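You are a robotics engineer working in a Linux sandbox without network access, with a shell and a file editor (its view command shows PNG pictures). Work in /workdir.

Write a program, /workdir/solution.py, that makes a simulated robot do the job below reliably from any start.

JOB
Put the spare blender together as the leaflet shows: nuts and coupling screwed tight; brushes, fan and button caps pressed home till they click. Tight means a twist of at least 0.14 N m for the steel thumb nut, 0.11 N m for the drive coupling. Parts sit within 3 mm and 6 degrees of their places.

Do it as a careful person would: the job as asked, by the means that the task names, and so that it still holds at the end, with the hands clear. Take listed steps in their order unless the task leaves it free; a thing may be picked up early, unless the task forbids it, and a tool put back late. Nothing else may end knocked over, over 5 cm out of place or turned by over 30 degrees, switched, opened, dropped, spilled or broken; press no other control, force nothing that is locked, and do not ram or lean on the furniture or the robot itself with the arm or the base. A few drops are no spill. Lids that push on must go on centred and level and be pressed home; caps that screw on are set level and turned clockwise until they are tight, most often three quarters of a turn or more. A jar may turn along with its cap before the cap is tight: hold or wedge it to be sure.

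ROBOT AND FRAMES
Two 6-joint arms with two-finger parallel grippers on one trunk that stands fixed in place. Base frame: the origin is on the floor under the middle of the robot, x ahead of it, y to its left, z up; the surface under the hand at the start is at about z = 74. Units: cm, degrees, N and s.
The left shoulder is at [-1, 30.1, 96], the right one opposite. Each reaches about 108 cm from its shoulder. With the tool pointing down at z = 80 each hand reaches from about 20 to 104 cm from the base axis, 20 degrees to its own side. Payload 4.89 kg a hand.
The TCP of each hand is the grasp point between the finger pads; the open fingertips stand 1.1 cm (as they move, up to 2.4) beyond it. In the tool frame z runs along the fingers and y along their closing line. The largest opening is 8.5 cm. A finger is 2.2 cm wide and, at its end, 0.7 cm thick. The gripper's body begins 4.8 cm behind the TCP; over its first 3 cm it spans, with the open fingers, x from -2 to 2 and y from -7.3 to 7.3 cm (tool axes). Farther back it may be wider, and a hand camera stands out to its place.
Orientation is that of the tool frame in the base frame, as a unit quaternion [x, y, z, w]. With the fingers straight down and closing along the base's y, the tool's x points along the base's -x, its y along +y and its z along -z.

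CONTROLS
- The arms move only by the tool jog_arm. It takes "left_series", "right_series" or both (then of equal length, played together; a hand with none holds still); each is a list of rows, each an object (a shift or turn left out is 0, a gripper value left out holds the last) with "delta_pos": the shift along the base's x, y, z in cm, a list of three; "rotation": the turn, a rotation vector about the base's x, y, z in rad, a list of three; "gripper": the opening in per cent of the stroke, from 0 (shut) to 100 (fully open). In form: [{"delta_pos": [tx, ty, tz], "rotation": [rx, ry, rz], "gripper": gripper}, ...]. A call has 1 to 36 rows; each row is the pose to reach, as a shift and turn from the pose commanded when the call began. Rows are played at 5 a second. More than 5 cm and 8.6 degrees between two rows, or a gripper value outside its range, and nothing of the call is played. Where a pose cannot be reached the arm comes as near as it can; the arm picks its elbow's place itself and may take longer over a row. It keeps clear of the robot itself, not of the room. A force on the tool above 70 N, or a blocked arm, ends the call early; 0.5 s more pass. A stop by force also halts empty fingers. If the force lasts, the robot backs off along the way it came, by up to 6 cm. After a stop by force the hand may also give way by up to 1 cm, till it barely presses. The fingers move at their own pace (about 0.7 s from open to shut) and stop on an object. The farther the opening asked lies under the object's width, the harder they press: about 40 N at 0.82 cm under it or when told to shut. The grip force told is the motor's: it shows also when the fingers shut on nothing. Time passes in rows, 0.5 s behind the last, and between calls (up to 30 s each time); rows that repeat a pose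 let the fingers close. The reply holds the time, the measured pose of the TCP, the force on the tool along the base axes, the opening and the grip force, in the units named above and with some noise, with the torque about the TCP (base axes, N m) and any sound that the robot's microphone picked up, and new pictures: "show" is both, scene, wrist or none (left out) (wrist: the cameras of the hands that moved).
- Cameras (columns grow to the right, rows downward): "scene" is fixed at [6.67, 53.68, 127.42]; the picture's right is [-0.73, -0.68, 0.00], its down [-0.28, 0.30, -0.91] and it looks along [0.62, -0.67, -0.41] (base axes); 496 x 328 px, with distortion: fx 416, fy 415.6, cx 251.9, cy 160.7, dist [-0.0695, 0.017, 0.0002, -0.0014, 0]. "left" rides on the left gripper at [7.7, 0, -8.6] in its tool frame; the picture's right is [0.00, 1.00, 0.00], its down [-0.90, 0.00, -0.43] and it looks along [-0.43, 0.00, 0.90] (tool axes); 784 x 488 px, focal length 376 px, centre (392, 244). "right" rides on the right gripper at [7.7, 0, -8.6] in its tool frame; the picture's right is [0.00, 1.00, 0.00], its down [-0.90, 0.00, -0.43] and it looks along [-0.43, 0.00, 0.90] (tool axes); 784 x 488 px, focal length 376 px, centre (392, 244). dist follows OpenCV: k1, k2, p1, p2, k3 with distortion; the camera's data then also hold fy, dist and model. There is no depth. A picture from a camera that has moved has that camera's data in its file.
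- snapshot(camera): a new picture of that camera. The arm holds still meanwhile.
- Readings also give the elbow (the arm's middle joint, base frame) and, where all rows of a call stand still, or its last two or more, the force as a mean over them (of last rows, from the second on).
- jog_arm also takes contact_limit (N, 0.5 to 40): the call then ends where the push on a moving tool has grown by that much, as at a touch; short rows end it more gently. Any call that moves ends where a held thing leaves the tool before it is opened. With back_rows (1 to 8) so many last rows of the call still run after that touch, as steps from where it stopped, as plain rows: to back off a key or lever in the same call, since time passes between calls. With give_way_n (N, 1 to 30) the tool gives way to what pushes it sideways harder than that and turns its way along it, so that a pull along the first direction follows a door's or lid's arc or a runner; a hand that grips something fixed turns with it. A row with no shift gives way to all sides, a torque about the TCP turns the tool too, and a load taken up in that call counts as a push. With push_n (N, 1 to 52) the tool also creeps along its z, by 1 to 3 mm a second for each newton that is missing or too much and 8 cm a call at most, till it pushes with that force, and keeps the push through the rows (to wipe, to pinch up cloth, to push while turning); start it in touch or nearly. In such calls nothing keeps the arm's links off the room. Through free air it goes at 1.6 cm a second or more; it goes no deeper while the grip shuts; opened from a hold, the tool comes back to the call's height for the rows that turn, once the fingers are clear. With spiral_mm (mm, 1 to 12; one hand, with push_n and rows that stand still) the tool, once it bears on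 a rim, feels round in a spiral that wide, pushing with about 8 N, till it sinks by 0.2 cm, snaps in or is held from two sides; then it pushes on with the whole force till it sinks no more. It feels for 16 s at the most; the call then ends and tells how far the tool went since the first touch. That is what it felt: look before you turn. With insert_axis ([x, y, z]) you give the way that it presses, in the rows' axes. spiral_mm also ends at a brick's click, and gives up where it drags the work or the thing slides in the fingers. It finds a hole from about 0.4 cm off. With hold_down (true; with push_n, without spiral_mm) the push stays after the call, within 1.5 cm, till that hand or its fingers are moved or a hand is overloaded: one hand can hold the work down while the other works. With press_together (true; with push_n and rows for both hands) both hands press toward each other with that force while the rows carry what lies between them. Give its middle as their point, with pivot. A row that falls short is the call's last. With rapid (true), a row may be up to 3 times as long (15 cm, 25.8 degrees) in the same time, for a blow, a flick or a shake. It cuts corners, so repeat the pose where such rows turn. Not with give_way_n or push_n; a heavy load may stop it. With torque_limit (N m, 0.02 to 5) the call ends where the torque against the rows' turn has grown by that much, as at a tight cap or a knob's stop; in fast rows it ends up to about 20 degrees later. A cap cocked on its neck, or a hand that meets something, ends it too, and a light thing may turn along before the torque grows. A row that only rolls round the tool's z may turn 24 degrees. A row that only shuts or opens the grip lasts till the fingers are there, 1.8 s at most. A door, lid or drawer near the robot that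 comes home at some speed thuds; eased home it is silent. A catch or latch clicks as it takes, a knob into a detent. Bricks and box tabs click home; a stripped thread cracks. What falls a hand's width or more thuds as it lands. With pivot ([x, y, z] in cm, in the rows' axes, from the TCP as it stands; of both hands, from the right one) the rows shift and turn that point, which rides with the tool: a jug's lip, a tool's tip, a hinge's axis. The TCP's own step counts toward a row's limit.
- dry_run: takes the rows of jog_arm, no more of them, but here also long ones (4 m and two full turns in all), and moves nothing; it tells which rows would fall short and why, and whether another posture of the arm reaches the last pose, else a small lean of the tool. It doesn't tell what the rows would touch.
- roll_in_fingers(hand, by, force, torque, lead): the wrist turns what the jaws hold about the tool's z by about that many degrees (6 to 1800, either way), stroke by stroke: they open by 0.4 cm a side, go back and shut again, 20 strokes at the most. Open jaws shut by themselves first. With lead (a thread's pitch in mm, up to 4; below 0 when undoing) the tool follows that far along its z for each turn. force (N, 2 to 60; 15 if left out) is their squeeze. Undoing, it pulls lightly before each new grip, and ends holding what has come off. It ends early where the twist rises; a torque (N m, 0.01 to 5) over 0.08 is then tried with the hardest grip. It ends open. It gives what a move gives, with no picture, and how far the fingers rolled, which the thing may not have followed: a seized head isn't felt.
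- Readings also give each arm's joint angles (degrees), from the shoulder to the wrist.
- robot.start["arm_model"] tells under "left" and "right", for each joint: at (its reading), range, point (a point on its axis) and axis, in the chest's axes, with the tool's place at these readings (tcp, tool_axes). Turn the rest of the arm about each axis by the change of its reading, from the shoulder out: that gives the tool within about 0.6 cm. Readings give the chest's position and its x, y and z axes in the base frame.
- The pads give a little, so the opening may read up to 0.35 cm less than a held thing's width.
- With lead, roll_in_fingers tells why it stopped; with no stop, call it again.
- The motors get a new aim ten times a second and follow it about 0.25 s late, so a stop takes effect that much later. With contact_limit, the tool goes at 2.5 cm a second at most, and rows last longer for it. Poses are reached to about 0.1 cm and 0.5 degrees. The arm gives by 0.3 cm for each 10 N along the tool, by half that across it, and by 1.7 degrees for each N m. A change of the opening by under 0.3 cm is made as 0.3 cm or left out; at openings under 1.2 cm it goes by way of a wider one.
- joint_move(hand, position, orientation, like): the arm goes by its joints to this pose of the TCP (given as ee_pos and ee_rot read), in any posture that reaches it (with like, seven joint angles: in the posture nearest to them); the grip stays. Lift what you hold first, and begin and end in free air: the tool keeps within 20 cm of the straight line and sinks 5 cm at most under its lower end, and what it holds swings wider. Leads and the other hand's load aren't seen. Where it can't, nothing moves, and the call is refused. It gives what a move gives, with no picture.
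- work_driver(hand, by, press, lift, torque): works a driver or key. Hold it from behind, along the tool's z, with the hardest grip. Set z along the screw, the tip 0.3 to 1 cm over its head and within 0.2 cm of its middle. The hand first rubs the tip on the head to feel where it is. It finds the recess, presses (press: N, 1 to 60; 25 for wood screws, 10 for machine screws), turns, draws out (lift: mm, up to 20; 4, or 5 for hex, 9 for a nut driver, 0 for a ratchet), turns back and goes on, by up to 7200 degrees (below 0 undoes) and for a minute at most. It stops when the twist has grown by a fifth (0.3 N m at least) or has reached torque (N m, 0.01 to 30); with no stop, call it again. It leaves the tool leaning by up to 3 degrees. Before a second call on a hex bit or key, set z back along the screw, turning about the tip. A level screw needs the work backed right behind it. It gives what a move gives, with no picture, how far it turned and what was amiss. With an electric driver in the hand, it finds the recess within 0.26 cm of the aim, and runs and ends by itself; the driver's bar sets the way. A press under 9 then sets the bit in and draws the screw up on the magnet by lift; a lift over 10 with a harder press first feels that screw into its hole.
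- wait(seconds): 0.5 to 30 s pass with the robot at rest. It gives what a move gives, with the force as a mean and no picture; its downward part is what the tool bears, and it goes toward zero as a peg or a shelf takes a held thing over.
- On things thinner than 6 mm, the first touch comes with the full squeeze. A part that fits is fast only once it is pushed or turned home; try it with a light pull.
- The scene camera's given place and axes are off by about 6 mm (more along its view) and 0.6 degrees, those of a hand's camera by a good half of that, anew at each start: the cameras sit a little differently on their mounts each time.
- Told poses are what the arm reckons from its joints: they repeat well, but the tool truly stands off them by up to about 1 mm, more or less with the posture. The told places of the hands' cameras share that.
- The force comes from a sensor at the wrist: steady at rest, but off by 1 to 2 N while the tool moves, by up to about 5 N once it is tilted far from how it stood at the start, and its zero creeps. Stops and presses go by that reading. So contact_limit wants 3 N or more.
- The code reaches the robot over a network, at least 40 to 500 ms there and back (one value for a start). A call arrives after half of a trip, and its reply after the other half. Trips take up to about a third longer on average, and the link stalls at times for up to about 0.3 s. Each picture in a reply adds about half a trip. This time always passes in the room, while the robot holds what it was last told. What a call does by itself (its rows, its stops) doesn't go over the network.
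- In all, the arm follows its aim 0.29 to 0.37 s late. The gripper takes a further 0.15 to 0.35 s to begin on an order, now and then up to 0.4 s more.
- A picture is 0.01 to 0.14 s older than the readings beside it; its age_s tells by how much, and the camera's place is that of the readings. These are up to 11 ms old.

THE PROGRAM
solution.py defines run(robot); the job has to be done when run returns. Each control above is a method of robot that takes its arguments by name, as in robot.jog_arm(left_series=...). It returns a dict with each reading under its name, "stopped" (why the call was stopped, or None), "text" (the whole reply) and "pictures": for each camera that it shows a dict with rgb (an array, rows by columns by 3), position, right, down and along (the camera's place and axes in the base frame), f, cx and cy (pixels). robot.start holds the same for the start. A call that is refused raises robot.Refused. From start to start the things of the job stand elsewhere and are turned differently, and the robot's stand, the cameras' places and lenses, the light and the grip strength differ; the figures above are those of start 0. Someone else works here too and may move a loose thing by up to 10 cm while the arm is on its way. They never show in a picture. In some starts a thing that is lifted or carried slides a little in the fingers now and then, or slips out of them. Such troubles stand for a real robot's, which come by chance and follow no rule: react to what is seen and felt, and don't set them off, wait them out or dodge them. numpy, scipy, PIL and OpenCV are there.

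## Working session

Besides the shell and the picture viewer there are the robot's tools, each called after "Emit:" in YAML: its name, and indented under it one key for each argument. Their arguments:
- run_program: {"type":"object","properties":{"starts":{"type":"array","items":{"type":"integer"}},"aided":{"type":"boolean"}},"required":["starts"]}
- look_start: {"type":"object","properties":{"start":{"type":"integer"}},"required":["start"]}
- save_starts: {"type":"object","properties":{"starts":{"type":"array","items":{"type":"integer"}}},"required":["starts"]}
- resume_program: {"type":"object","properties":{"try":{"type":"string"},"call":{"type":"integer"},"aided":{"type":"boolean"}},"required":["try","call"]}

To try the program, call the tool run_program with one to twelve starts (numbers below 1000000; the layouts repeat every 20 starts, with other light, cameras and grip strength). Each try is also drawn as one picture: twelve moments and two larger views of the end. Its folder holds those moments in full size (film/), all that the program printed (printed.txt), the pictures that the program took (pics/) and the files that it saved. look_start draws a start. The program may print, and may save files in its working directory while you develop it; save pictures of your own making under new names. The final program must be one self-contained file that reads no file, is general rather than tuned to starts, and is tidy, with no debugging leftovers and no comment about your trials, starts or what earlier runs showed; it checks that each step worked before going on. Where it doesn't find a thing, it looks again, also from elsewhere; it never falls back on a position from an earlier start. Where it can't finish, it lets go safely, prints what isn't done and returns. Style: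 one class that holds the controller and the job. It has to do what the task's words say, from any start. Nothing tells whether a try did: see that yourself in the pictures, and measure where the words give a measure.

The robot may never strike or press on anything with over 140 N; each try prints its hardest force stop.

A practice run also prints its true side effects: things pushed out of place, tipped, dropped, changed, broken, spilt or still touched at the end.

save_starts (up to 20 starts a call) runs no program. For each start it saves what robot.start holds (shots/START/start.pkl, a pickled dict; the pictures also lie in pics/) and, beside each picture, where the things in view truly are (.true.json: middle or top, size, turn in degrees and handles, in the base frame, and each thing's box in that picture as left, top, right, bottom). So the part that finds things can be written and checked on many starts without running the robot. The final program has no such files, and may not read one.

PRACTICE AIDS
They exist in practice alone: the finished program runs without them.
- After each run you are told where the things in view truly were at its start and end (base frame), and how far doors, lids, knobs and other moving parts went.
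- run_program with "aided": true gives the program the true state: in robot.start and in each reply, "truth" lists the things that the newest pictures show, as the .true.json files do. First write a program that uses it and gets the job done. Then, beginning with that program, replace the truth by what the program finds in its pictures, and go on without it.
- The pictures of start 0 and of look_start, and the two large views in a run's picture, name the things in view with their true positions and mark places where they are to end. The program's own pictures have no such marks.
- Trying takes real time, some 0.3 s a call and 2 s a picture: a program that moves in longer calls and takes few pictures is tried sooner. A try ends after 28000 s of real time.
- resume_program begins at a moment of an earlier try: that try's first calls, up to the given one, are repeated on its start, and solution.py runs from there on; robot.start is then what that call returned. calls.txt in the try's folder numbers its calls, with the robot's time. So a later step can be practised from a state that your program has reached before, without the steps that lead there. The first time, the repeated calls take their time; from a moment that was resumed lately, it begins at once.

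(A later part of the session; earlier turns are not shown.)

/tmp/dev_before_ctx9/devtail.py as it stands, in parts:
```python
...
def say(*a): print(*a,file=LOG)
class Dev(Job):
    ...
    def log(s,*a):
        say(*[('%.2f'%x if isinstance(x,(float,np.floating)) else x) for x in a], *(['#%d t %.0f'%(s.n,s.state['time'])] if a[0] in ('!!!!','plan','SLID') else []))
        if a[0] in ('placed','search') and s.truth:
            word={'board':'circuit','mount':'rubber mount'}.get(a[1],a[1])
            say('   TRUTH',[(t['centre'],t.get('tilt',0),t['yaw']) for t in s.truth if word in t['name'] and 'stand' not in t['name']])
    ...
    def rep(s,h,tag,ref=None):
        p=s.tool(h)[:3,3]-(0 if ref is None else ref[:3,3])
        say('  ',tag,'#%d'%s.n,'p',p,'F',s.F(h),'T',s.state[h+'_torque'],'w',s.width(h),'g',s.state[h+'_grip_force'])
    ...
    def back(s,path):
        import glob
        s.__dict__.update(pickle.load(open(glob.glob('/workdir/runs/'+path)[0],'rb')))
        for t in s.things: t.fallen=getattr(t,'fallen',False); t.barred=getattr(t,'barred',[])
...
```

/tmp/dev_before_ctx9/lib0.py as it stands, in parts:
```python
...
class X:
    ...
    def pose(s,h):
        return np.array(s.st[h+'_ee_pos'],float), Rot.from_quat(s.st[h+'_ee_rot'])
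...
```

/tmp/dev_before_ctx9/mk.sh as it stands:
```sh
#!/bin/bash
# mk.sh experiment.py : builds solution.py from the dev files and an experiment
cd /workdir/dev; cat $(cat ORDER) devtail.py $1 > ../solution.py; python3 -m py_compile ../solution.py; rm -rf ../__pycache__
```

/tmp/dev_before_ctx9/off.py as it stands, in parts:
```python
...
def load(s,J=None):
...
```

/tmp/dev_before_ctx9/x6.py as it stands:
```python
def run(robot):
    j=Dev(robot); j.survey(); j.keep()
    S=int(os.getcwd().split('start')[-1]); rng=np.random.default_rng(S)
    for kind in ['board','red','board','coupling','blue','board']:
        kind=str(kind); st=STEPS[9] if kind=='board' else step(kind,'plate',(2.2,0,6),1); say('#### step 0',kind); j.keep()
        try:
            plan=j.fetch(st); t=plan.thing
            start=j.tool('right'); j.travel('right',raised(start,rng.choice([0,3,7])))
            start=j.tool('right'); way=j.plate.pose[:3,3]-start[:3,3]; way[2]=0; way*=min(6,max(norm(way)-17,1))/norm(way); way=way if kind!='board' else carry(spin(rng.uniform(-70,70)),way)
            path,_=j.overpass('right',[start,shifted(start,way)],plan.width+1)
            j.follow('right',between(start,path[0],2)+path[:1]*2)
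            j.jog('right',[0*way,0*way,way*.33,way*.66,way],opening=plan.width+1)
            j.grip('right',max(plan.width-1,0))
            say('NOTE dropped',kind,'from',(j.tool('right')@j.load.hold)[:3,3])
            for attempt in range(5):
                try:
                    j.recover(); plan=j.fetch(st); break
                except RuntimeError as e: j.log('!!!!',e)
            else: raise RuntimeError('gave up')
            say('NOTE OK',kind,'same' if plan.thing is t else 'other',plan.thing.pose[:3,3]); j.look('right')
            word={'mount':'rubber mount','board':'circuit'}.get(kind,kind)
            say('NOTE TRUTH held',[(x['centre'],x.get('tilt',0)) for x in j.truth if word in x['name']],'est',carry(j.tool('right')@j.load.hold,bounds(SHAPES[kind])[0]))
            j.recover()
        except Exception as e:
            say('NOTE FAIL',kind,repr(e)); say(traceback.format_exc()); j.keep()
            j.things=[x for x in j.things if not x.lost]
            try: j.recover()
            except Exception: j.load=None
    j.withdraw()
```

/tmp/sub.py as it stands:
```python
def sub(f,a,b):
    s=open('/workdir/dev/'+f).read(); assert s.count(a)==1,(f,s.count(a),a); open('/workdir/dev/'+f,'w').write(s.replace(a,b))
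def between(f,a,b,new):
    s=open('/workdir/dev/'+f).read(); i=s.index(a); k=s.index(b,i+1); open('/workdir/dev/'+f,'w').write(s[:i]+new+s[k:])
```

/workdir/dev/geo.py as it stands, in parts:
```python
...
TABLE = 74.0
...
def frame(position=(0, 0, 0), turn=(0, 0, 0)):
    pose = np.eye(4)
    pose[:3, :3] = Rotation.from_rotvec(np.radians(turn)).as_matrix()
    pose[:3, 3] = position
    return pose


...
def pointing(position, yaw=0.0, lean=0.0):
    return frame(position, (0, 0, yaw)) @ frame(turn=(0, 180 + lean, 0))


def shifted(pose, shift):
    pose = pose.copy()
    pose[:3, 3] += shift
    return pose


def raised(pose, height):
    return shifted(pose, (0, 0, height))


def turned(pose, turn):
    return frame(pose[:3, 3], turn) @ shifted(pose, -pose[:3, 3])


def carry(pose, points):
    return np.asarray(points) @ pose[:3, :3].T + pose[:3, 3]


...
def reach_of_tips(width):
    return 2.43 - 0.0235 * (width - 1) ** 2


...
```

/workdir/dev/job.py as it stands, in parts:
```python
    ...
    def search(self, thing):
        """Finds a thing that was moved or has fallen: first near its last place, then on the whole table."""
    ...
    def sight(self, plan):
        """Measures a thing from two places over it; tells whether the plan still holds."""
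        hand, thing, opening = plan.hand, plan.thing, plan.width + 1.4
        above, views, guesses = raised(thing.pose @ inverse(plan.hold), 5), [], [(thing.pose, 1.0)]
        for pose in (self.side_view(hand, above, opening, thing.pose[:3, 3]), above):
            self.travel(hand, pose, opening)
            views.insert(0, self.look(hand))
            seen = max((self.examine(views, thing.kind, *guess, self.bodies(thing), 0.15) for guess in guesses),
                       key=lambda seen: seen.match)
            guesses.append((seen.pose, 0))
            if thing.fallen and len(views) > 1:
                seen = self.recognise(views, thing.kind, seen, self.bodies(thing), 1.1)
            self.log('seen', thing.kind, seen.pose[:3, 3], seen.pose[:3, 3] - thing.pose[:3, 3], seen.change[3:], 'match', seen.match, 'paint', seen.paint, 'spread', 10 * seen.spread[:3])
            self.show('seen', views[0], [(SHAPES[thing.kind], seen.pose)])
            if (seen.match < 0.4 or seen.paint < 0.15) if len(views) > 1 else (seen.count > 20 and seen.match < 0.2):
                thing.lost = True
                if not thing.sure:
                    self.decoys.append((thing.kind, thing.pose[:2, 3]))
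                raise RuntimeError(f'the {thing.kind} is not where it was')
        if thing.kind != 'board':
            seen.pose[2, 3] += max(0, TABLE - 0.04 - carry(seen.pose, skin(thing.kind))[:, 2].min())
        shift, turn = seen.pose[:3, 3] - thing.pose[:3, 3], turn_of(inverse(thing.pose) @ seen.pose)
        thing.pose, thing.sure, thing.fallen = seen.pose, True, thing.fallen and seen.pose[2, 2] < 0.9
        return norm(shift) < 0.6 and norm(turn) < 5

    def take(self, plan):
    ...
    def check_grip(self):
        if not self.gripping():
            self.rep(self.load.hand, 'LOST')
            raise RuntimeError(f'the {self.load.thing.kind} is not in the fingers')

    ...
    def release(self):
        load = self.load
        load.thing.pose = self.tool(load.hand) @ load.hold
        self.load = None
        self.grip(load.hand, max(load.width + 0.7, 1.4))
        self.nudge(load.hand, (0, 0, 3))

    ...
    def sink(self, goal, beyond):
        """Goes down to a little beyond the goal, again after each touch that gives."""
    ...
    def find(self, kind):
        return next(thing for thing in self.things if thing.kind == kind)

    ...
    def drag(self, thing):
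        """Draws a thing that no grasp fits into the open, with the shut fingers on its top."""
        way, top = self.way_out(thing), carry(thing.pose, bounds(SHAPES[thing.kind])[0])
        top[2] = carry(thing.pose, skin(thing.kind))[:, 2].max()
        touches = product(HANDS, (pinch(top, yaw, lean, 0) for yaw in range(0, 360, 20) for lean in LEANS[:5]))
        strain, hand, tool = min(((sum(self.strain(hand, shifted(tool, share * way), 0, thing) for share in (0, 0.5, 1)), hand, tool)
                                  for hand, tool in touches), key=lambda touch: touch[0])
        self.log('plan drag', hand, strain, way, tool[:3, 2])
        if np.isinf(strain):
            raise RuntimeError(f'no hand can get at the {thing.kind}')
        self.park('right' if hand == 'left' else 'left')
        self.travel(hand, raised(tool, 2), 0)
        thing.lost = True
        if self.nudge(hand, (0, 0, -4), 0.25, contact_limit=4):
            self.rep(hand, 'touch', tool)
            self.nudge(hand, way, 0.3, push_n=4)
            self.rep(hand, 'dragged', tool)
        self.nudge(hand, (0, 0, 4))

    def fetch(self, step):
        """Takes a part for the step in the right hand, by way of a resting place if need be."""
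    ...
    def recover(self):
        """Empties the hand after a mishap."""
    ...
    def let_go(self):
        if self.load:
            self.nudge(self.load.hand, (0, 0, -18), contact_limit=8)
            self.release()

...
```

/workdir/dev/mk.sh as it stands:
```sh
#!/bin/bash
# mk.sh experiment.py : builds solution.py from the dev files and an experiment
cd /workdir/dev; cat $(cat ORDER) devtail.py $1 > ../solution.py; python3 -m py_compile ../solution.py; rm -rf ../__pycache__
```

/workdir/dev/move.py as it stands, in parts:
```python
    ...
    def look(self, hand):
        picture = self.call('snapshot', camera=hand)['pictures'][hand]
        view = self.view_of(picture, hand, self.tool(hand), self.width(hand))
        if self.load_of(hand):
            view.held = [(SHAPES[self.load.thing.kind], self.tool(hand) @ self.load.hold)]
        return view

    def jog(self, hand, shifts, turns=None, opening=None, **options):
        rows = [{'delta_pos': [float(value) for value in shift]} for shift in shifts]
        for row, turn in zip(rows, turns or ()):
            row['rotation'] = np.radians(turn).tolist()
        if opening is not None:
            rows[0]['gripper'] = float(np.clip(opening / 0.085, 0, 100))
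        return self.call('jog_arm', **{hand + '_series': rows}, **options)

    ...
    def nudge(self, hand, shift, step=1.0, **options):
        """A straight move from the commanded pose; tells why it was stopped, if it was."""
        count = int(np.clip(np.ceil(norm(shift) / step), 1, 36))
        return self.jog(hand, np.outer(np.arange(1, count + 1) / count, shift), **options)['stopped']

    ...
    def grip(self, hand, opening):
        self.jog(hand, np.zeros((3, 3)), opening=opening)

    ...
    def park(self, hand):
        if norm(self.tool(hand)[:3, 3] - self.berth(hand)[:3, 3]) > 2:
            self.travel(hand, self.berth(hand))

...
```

```bash
cd /workdir; grep -v "^stances" runs/030_start41/log.txt | cut -c1-220
```

```text
plan drag right 1.35 [-3.   5.2  0. ] [ 0.13  0.22 -0.97]
   #78 jog_arm stopped in row 15: touch
   touch #78 p [ 0.05  0.   -1.11] F [-0.4 -0.2  1.5] T [0.02, -0.04, -0.02] w 0.0 g 34.5
   dragged #79 p [-2.9   5.39 -1.72] F [-0.2 -0.5  0.2] T [0.05, -0.01, -0.01] w 0.0 g 34.4
== checkpoint 80 t 164.1 cpu 5
search board False None [(0.82, array([75.2 , -7.61, 75.06]), 0), (0.83, array([75.21, -7.61, 75.07]), 0), (0.24, array([74.32, -4.6 , 76.95]), 1)]
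   TRUTH [([75.4, -7.5, 74.6], 105, -81.0)]
plan board left 14.40 relay [61.75 12.75 75.1 ] tool z [ 0.49  0.06 -0.87] x [-0.97 -0.03 -0.26] #88 t 178
seen board [77.82 -6.99 75.8 ] [-0.03  0.3   0.04] [-0.58 -0.06 -0.09] match 0.74 paint 0.72 spread [0.16 0.4  0.37]
seen board [77.81 -7.29 75.67] [-0.04 -0.   -0.09] [0.8  0.22 0.55] match 0.81 paint 0.81 spread [0.09 0.08 0.09]
   grip #101 p [-0.15  0.03  0.38] F [-3.2  3.   9.4] T [0.27, -0.24, 0.1] w 5.97 g 42.3
held 1 board [ 0.04  0.01 -0.02] [ 0.85 -0.25  3.38] match 0.50 75
held 4 board [ 0.13 -0.   -0.12] [-0.02 -1.44 -2.71] match 0.80 77
   lifted #103 p [ 0.02 -0.06  2.02] F [-0.9 -0.7 -0.5] T [0.03, -0.13, 0.06] w 5.97 g 42.4
   #105 jog_arm stopped in row 8 (left hand): touch
   down #105 p [-0.01  0.02  0.24] F [-0.7 -0.3 -0.2] T [0.0, -0.12, 0.02] w 5.97 g 42.1
   #106 jog_arm stopped in row 3 (left hand): touch
   down #106 p [0.02 0.01 0.21] F [-1.4 -0.9 -0.4] T [0.1, -0.2, 0.07] w 5.97 g 41.4
plan board left 6.06 relay [61.75 12.75 75.1 ] tool z [ 0.  0. -1.] x [-1.  0. -0.] #108 t 228
seen board [61.86 12.29 74.95] [ 0.11 -0.46 -0.15] [-0.08 -0.09 -0.02] match 0.93 paint 0.56 spread [0.09 0.21 0.48]
seen board [61.82 12.52 74.88] [ 0.07 -0.23 -0.22] [-0.83  0.04  0.13] match 0.81 paint 0.56 spread [0.07 0.07 0.19]
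plan board left 6.06 relay [61.82 12.52 74.88] tool z [ 0.03  0.   -1.  ] x [-1.   -0.04 -0.03] #112 t 237
seen board [61.84 12.3  74.95] [ 0.02 -0.21  0.08] [-0.01  0.03  0.02] match 0.94 paint 0.51 spread [0.1  0.22 0.44]
seen board [61.86 12.42 74.8 ] [ 0.03 -0.09 -0.08] [2.46 0.19 0.44] match 0.77 paint 0.56 spread [0.09 0.09 0.18]
   grip #127 p [ 0.03 -0.24  0.42] F [-1.6 -4.5 10.2] T [-0.33, 0.04, -0.04] w 5.93 g 36.5
held 1 board [ 0.14 -0.05  0.  ] [ 0.28  0.06 -0.7 ] match 0.84 124
held 4 board [ 0.01 -0.    0.07] [ 0.6   1.38 -0.01] match 0.90 116
   #129 jog_arm stopped in row 5 (left hand): the held thing left the tool
   lifted #129 p [-0.01  0.26  1.48] F [-0.6 -0.9 -0.6] T [0.12, -0.07, 0.02] w 3.86 g 0.0
   LOST #129 p [59.1  12.24 77.67] F [-0.6 -0.9 -0.6] T [0.12, -0.07, 0.02] w 3.86 g 0.0
!!!! the board is not in the fingers #129 t 268
plan drag right 0.27 [-2.6 -1.5  0. ] [ 0.  0. -1.]
   #134 jog_arm stopped in row 12: touch
   touch #134 p [-0.    0.02 -0.42] F [0.3 0.1 0.8] T [0.02, 0.05, 0.0] w 0.0 g 35.0
   dragged #135 p [-2.58 -1.5  -0.84] F [0.8 0.4 0.1] T [-0.05, 0.08, 0.0] w 0.0 g 34.0
== checkpoint 136 t 296.1 cpu 19
search board False None [(0.8, array([58.97, 11.54, 74.88]), 0), (0.8, array([58.97, 11.54, 74.88]), 0), (0.23, array([60.38, 10.98, 76.92]), -1)]
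   TRUTH [([59.1, 11.7, 74.4], 90, -87.0)]
plan board left 6.08 relay [61.71 11.68 74.89] tool z [ 0.  0. -1.] x [-1.   -0.05 -0.  ] #146 t 322
seen board [61.71 11.42 74.96] [-0.   -0.26  0.08] [-0.2   0.06 -0.05] match 0.94 paint 0.52 spread [0.1  0.22 0.45]
seen board [61.7  11.6  74.84] [-0.01 -0.08 -0.05] [-1.71  0.19 -0.29] match 0.87 paint 0.54 spread [0.09 0.08 0.19]
   grip #161 p [0.12 0.09 0.67] F [0.3 1.1 8.1] T [0.01, -0.14, 0.03] w 5.19 g 0.0
   LOST #161 p [59.05 11.6  76.41] F [0.3 1.1 8.1] T [0.01, -0.14, 0.03] w 5.19 g 0.0
!!!! the board is not in the fingers #161 t 354
plan board left 6.07 relay [61.7  11.6  74.84] tool z [ 0.02  0.   -1.  ] x [-1.   -0.04 -0.02] #163 t 359
seen board [61.91 10.82 74.95] [ 0.21 -0.78  0.11] [-0.02 -0.01 -0.  ] match 0.94 paint 0.53 spread [0.09 0.2  0.43]
seen board [61.91 11.05 74.85] [ 0.21 -0.55  0.01] [-1.85  0.13 -0.09] match 0.78 paint 0.56 spread [0.1  0.08 0.23]
   grip #174 p [ 0.11 -0.01  0.61] F [-2.   2.9 12.7] T [-0.17, -0.04, -0.02] w 4.84 g 6.3
   LOST #174 p [59.24 10.95 76.47] F [-2.   2.9 12.7] T [-0.17, -0.04, -0.02] w 4.84 g 6.3
!!!! the board is not in the fingers #174 t 382
plan board left 6.09 relay [61.91 11.05 74.85] tool z [ 0.03  0.   -1.  ] x [-1.   -0.03 -0.03] #176 t 386
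seen board [62.01 10.29 74.96] [ 0.1  -0.76  0.11] [-0.02 -0.    0.01] match 0.94 paint 0.53 spread [0.09 0.2  0.43]
seen board [62.   10.48 74.82] [ 0.09 -0.56 -0.03] [-1.57  0.29 -0.17] match 0.85 paint 0.55 spread [0.09 0.08 0.18]
   grip #189 p [ 0.04 -0.11  0.16] F [-0.8 -2.5  3.7] T [0.0, -0.01, 0.0] w 5.89 g 35.1
held 1 board [ 0.11 -0.05  0.03] [-0.8   0.64  0.7 ] match 0.86 121
held 4 board [0.01 0.   0.01] [-0.21  0.57 -0.14] match 0.90 118
   lifted #191 p [0.02 0.11 2.37] F [-0.5 -1.  -0.7] T [0.14, -0.09, 0.01] w 5.89 g 35.3
seen board [ 61.94  -0.18 100.76] [-0.02 -0.17 -0.2 ] [-0.96 -0.2  -0.52] match 0.77 paint 0.45 spread [0.19 0.32 0.61]
seen board [ 61.92  -0.14 100.73] [-0.05 -0.13 -0.24] [ 0.42  0.04 -0.22] match 0.77 paint 0.45 spread [0.08 0.09 0.16]
   grip #205 p [0.03 0.01 0.03] F [0.4 0.4 0.4] T [-0.08, 0.03, -0.02] w 0.2 g 36.5
held 1 board [ 0.07 -0.01 -0.01] [-0.09  0.   -0.03] match 0.83 140
held 4 board [0.01 0.   0.03] [-0.06 -0.   -0.03] match 0.82 138
   lifted #210 p [-0.02 -0.02  2.5 ] F [ 0.2  0.2 -0.6] T [-0.02, 0.01, -0.03] w 0.2 g 36.7
NOTE OK [ 61.92  -0.14 100.73]
== checkpoint 211 t 459.3 cpu 29
held 4 board [ 0.   -0.03  0.28] [ 0.07  0.   -0.16] match 0.76 141
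held 12 board [-0.36 -0.03 -0.27] [ 0.11  0.   -0.16] match 0.74 128
SLID [-0.   -0.03  0.25] [ 0.14  0.   -0.13] False #215 t 467
group [0.4  0.3  0.07] [-0.01 -0.01 22.81] match 0.87 279
host holder [-0.   -0.    0.   -0.06 -0.01 -0.03] match 0.87 279 spread [0.1  0.11 0.23]
   #223 jog_arm stopped in row 5: touch
   down #223 p [0.03 0.03 0.94] F [0.5 0.5 0.8] T [-0.09, 0.07, -0.02] w 0.2 g 36.3
   #224 jog_arm stopped in row 4: touch
   down #224 p [0.03 0.07 0.92] F [0.6 0.7 0.3] T [-0.08, 0.05, -0.01] w 0.2 g 36.3
   #225 jog_arm the right tool went since the first touch: [-0.48, -0.16, -1.0] | stopped in row 3: it sank and bears again, or is held from two sides
   spiral #225 p [78.42 -6.55 80.81] F [ 0.8 -0.1  1. ] T [-0.02, 0.07, 0.02] w 0.2 g 36.1
placed board
   TRUTH [([77.8, -6.9, 77.0], 6, -68.0)]
```

```bash
cd /workdir/runs/030_start41; ls *.jpg | tr '\n' ' '; sed -n 108,135p calls.txt | tr '\n' ';'; python3 - <<'E'
import cv2,glob,numpy as np
fs=['112_seen.jpg','116_seen.jpg','128_held4.jpg','190_held4.jpg']
ims=[cv2.resize(cv2.imread(f),(784,488)) for f in fs if cv2.imread(f) is not None]
while len(ims)<4: ims.append(ims[0]*0)
cv2.imwrite('/workdir/view/a.png',np.vstack([np.hstack(ims[:2]),np.hstack(ims[2:])]))
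E
```

```text
091_seen.jpg 093_seen.jpg 102_held1.jpg 102_held4.jpg 110_seen.jpg 112_seen.jpg 114_seen.jpg 116_seen.jpg 128_held1.jpg 128_held4.jpg 148_seen.jpg 150_seen.jpg 165_seen.jpg 167_seen.jpg 178_seen.jpg 180_seen.jpg 190_held1.jpg 190_held4.jpg 194_seen.jpg 196_seen.jpg 209_held1.jpg 209_held4.jpg 215_held12.jpg 215_held4.jpg 215_host.jpg 108 227.9 s jog_arm;109 232.5 s jog_arm;110 232.8 s snapshot;111 237.2 s jog_arm;112 237.5 s snapshot;113 243.3 s jog_arm;114 243.6 s snapshot;115 248.0 s jog_arm;116 248.3 s snapshot;117 250.8 s jog_arm;118 252.1 s jog_arm;119 253.5 s jog_arm;120 254.8 s jog_arm;121 256.2 s jog_arm;122 257.5 s jog_arm;123 258.9 s jog_arm;124 261.0 s jog_arm;125 262.4 s jog_arm;126 263.7 s jog_arm;127 265.9 s jog_arm;128 266.1 s snapshot;129 267.9 s jog_arm;130 269.6 s jog_arm;131 271.4 s jog_arm;132 281.1 s jog_arm;133 287.9 s jog_arm;134 291.2 s jog_arm;135 294.3 s jog_arm;
```

View /workdir/view/a.png

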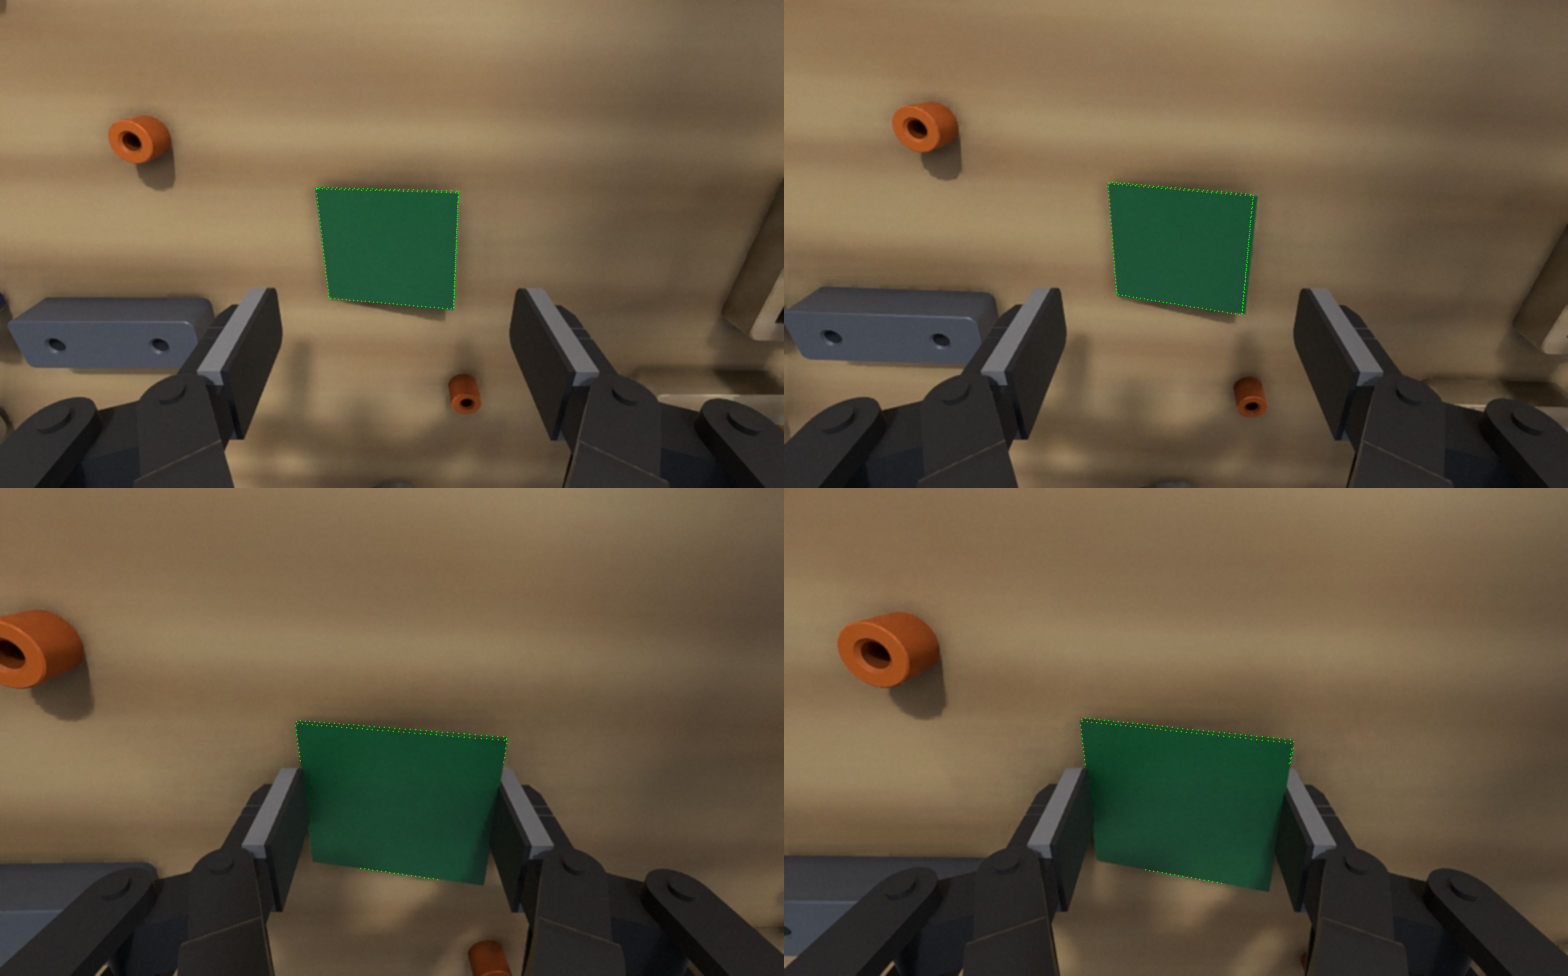

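```bash
cd /workdir; cat > /tmp/e.py <<'E'
exec(open('/tmp/sub.py').read())
sub('job.py',"""        if thing.kind != 'board':
            seen.pose[2, 3] += max""","""        seen.pose[2, 3] += max""")
sub('job.py',"""            self.rep(hand, 'touch', tool)
            self.nudge(hand, way, 0.3, push_n=4)
""","""            self.jog(hand, np.zeros((4, 3)), push_n=6)
            self.rep(hand, 'touch', tool)
            self.nudge(hand, way, 0.2, push_n=6)
""")
E
python3 /tmp/e.py; cat > dev/x9.py <<'E'
def run(robot):
    j=Dev(robot); j.back('030_start41/ck_136.pkl'); t=j.find('board'); j.search(t); j.park('right')
    for k in range(16):
        deep,roll=[(0.03,0),(0.2,3),(0.35,3),(0.2,7)][k%4]
        try:
            plan=j.plan(t,t.pose,[t.pose],(0,),['left'])
            if not plan: say('no plan'); j.search(t); continue
            t.fallen=False
            j.sight(plan)
            tool=t.pose@inverse(plan.hold); mid=carry(t.pose,(0,0,2.75))
            low=np.sign(t.pose[2,1])*-t.pose[:3,1]; side=np.sign(low@tool[:3,1])
            yaw=np.degrees(np.arctan2(-tool[1,0],-tool[0,0]))
            tool=pointing(mid,yaw)@frame(turn=(side*roll,0,0))@frame((0,0,-reach_of_tips(plan.width)))
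            pads=carry(tool,[(0,side*plan.width/2,reach_of_tips(plan.width)),(0,-side*plan.width/2,reach_of_tips(plan.width))])
            tool=raised(tool,TABLE-deep-pads[0,2]); plan.hold=inverse(tool)@t.pose
            say('TRY',deep,roll,'pads',pads[:,2]+TABLE-deep-pads[0,2])
            j.take(plan); j.nudge('left',(0,0,3)); j.check_grip(); say('NOTE OK',deep,roll)
            j.sink(j.load.source,0.3); j.release()
        except RuntimeError as e:
            say('NOTE FAIL',deep,roll,e)
            if j.load: j.load=None; j.grip('left',7.4); j.nudge('left',(0,0,4))
            if t.lost: j.search(t); j.park('right')
E
dev/mk.sh x9.py
```

```text
(no output)
```

Emit:
resume_program:
  try: "030_start41"
  call: 136

```text
start 41: the program ran to its end; ended at 917 s after 312 calls; force stops 0; side effects: none; picture: runs/031_start41/film.png
truly, at the start (base frame, cm): rubber mount middle [48.2, -1.4, 74.7], turned 164.0 degrees; rubber mount middle [78.5, -14.4, 74.7], turned 56.0 degrees; rubber mount middle [54.5, 2.9, 74.7], turned -176.0 degrees; rubber mount middle [68.1, 16.7, 74.7], turned 54.0 degrees; blender motor middle [47.1, -22.5, 79.2], turned -53.0 degrees; circuit board middle [77.9, -7.0, 77.0], turned -63.0 degrees; capacitor middle [62.3, -7.2, 75.6], turned -107.0 degrees; blender housing middle [86.8, 10.3, 78.6], turned -70.0 degrees; blender deck middle [75.6, -38.1, 75.1], turned -89.0 degrees; shaft seal middle [50.4, -10.6, 74.4], turned 63.0 degrees; carbon brush middle [47.6, 2.8, 74.7], turned -83.0 degrees; carbon brush middle [61.9, -33.1, 74.7], turned 34.0 degrees; cooling fan middle [81.0, -23.8, 74.7], turned -110.0 degrees; steel thumb nut middle [55.0, -51.9, 75.0], turned 111.0 degrees; steel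 thumb nut middle [67.8, -27.5, 75.0], turned 176.0 degrees; drive coupling middle [50.0, -52.8, 75.0], turned 159.0 degrees
truly, at the end (base frame, cm): rubber mount middle [48.2, -1.4, 74.7], turned 164.0 degrees; rubber mount middle [78.5, -14.4, 74.7], turned 56.0 degrees; rubber mount middle [54.5, 2.9, 74.7], turned -176.0 degrees; rubber mount middle [68.1, 16.7, 74.7], turned 54.0 degrees; blender motor middle [47.1, -22.5, 79.2], turned -53.0 degrees; circuit board middle [59.6, 8.6, 74.4], turned -84.0 degrees; capacitor middle [62.3, -7.2, 75.6], turned -107.0 degrees; blender housing middle [86.8, 10.3, 78.6], turned -70.0 degrees; blender deck middle [75.6, -38.1, 75.1], turned -89.0 degrees; shaft seal middle [50.4, -10.6, 74.4], turned 63.0 degrees; carbon brush middle [47.6, 2.8, 74.7], turned -83.0 degrees; carbon brush middle [61.9, -33.1, 74.7], turned 34.0 degrees; cooling fan middle [81.0, -23.8, 74.7], turned -110.0 degrees; steel thumb nut middle [55.0, -51.9, 75.0], turned 111.0 degrees; steel thumb nut middle [67.8, -27.5, 75.0], turned 176.0 degrees; drive coupling middle [50.0, -52.8, 75.0], turned 159.0 degrees
```

```bash
cd /workdir; grep "TRY\|NOTE\|grip #\|lifted\|no plan" runs/031_start41/log.txt | cut -c1-160
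```

```text
TRY 0.03 0 pads [73.97 73.97]
   grip #153 p [ 0.01 -0.01  0.12] F [-0.7 -0.6  1.5] T [0.18, -0.05, -0.01] w 5.89 g 34.9
   lifted #155 p [-0.01  0.    2.47] F [-0.5 -1.3 -1.2] T [0.17, -0.09, -0.02] w 5.89 g 34.8
NOTE OK 0.03 0
TRY 0.2 3 pads [73.8  74.11]
   grip #172 p [-0.02 -0.07  0.3 ] F [-2.2 -4.1  7.3] T [0.04, -0.06, -0.04] w 5.93 g 40.6
   lifted #174 p [-0.04  0.14  2.22] F [-0.1 -0.5 -0.7] T [0.08, -0.03, 0.01] w 5.93 g 40.3
NOTE OK 0.2 3
TRY 0.35 3 pads [73.65 73.95]
   grip #192 p [ 0.06 -0.23  0.39] F [-0.9 -4.5  9.1] T [-0.29, -0.04, -0.05] w 5.93 g 42.2
   lifted #194 p [-0.07  0.2   2.14] F [-0.9 -0.2 -1.2] T [0.04, -0.12, 0.0] w 5.93 g 41.9
NOTE OK 0.35 3
TRY 0.2 7 pads [73.8  74.51]
   grip #218 p [ 0.05 -0.17  0.29] F [-1.6 -3.   8. ] T [-0.13, 0.04, -0.03] w 5.97 g 42.8
   lifted #220 p [-0.02  0.16  2.15] F [ 0.1 -0.3 -0.3] T [0.04, 0.01, 0.01] w 5.97 g 42.4
NOTE OK 0.2 7
TRY 0.03 0 pads [73.97 73.97]
   grip #232 p [-0.01 -0.03  0.11] F [ 0.1 -2.2  1.6] T [0.07, 0.04, 0.02] w 5.89 g 38.7
   lifted #234 p [0.02 0.08 2.39] F [-0.6 -0.6 -1.2] T [0.08, -0.09, -0.02] w 5.89 g 39.3
NOTE OK 0.03 0
TRY 0.2 3 pads [73.8  74.11]
   grip #246 p [ 0.04 -0.14  0.29] F [-1.1 -3.8  6.3] T [-0.07, -0.09, -0.03] w 5.93 g 36.8
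   lifted #248 p [-0.08  0.18  2.2 ] F [-0.7 -0.5 -0.4] T [0.07, -0.11, -0.01] w 5.93 g 36.5
NOTE OK 0.2 3
TRY 0.35 3 pads [73.65 73.96]
   grip #263 p [ 0.03 -0.25  0.41] F [-0.2 -4.5 11.5] T [-0.22, 0.05, 0.01] w 5.93 g 37.8
   lifted #265 p [-0.05  0.19  2.01] F [ 0.  -0.1 -0.6] T [0.0, 0.0, 0.01] w 5.93 g 37.9
NOTE OK 0.35 3
TRY 0.2 7 pads [73.8  74.51]
   grip #285 p [ 0.04 -0.12  0.3 ] F [-1.2 -2.8  6.1] T [-0.14, -0.04, -0.03] w 5.97 g 39.6
   lifted #287 p [-0.06  0.12  2.17] F [ 0.9  0.  -0.5] T [0.01, 0.13, 0.01] w 5.97 g 40.0
NOTE OK 0.2 7
TRY 0.03 0 pads [73.97 73.97]
   grip #300 p [ 0.01 -0.02  0.09] F [-1.7 -0.4  2.3] T [0.03, -0.14, -0.01] w 5.89 g 38.6
   lifted #302 p [-0.05  0.    2.41] F [-0.5 -0.1 -0.9] T [0.01, -0.07, 0.0] w 5.73 g 42.1
NOTE OK 0.03 0
TRY 0.2 3 pads [73.8  74.11]
   grip #319 p [ 0.03 -0.1   0.29] F [-1.3 -2.2  5.2] T [-0.13, -0.09, -0.03] w 5.93 g 37.5
   lifted #321 p [0.01 0.07 2.23] F [-0.3  0.  -0.3] T [0.03, -0.04, -0.02] w 5.93 g 37.6
NOTE OK 0.2 3
TRY 0.35 3 pads [73.65 73.96]
   grip #340 p [ 0.07 -0.21  0.4 ] F [-1.  -6.8 14. ] T [-0.49, -0.04, -0.06] w 5.93 g 38.9
   lifted #342 p [-0.09  0.27  1.83] F [-0.4  0.6 -0.3] T [-0.08, -0.04, 0.01] w 5.93 g 39.6
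NOTE OK 0.35 3
TRY 0.2 7 pads [73.8  74.51]
   grip #359 p [ 0.12 -0.09  0.75] F [-2.9  5.3 11.9] T [-0.17, 0.09, -0.04] w 4.95 g 9.4
NOTE FAIL 0.2 7 the board is not in the fingers
TRY 0.03 0 pads [73.97 73.97]
   grip #380 p [ 0.03 -0.04  0.12] F [-1.3  0.6  2.2] T [0.1, -0.06, 0.03] w 5.89 g 37.3
   lifted #382 p [0.   0.01 2.38] F [-0.3  0.1 -0.4] T [-0.01, -0.03, 0.0] w 5.89 g 37.3
NOTE OK 0.03 0
TRY 0.2 3 pads [73.8  74.11]
   grip #398 p [ 0.01 -0.11  0.26] F [-0.9 -2.4  5.5] T [-0.18, 0.0, -0.01] w 5.93 g 37.0
   lifted #400 p [-0.05  0.15  2.27] F [-0.7 -0.7 -0.3] T [0.07, -0.09, -0.01] w 5.93 g 36.5
NOTE OK 0.2 3
TRY 0.35 3 pads [73.65 73.96]
   grip #421 p [ 0.02 -0.22  0.4 ] F [-1.  -6.3 11. ] T [-0.4, -0.11, -0.01] w 5.93 g 37.4
   lifted #423 p [-0.09  0.24  2.01] F [-0.5 -0.4 -0.5] T [0.05, -0.06, 0.0] w 5.93 g 37.2
NOTE OK 0.35 3
TRY 0.2 7 pads [73.8  74.51]
   grip #441 p [ 0.03 -0.18  0.29] F [-0.8 -2.5  6. ] T [-0.2, -0.07, 0.0] w 5.97 g 39.8
   lifted #443 p [-0.04  0.19  2.24] F [-0.5  0.1 -1. ] T [0.0, -0.07, -0.02] w 5.97 g 40.5
NOTE OK 0.2 7
```

```bash
cd /workdir; cat > /tmp/e.py <<'E'
exec(open('/tmp/sub.py').read())
sub('job.py',"""        thing.pose, thing.sure, thing.fallen = seen.pose""","""        if thing.kind == 'board' and abs(seen.pose[2, 2]) < 0.9:
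            level = shifted(turned(thing.pose, (0, 0, thing.pose[2, :3] @ turn)), shift * (1, 1, 0))
            plan.hold = plan.hold @ inverse(level) @ seen.pose
        thing.pose, thing.sure, thing.fallen = seen.pose""")
sub('x6.py',"['board','red','board','coupling','blue','board']","['board','red','board','mount','nut','board']")
sub('x6.py',"""            try: j.recover()
            except Exception: j.load=None
""","""            try: j.recover()
            except Exception: j.let_go()
""")
sub('x6.py',"""            j.recover()
        except Exception""","""            j.recover(); j.look('right'); j.log('placed',kind)
        except Exception""")
sub('x6.py',"""            plan=j.fetch(st); t=plan.thing
""","""            for attempt in range(5):
                try:
                    j.recover(); plan=j.fetch(st); break
                except RuntimeError as e: j.log('!!!!',e)
            else: raise RuntimeError('gave up first')
            t=plan.thing
""")
E
python3 /tmp/e.py; dev/mk.sh x6.py; cat /tmp/c3.py | head -30
```

```text
exec(open('/workdir/dev/off.py').read())
Job.log=lambda s,*a: print(*a) if a[0]=='search' else None
Job.show=lambda *a: None
import re
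for run in ('023_start53','023_start54','023_start55','023_start57'):
    d='/workdir/runs/'+run; L=open(d+'/log.txt').read()
    c=int(re.search(r'== checkpoint (\d+)[^\n]*\n#### step 16',L).group(1))
    ns=sorted(int(f.split('_')[-1][:-4]) for f in glob.glob(d+'/v_*.pkl'))
    for kind in ('red','yellow','blue','green'):
        j=ck(run+'/ck_%d.pkl'%c); vs=[vw(j,run,n) for n in [n for n in ns if n<=c][-4:]]
        j.look_around=lambda p: vs; j.travel=lambda *a:None; j.scan_table=lambda: []
        t=j.find(kind); t.lost=True; t.pose=j.find('deck').pose.copy(); j.search(t)
```

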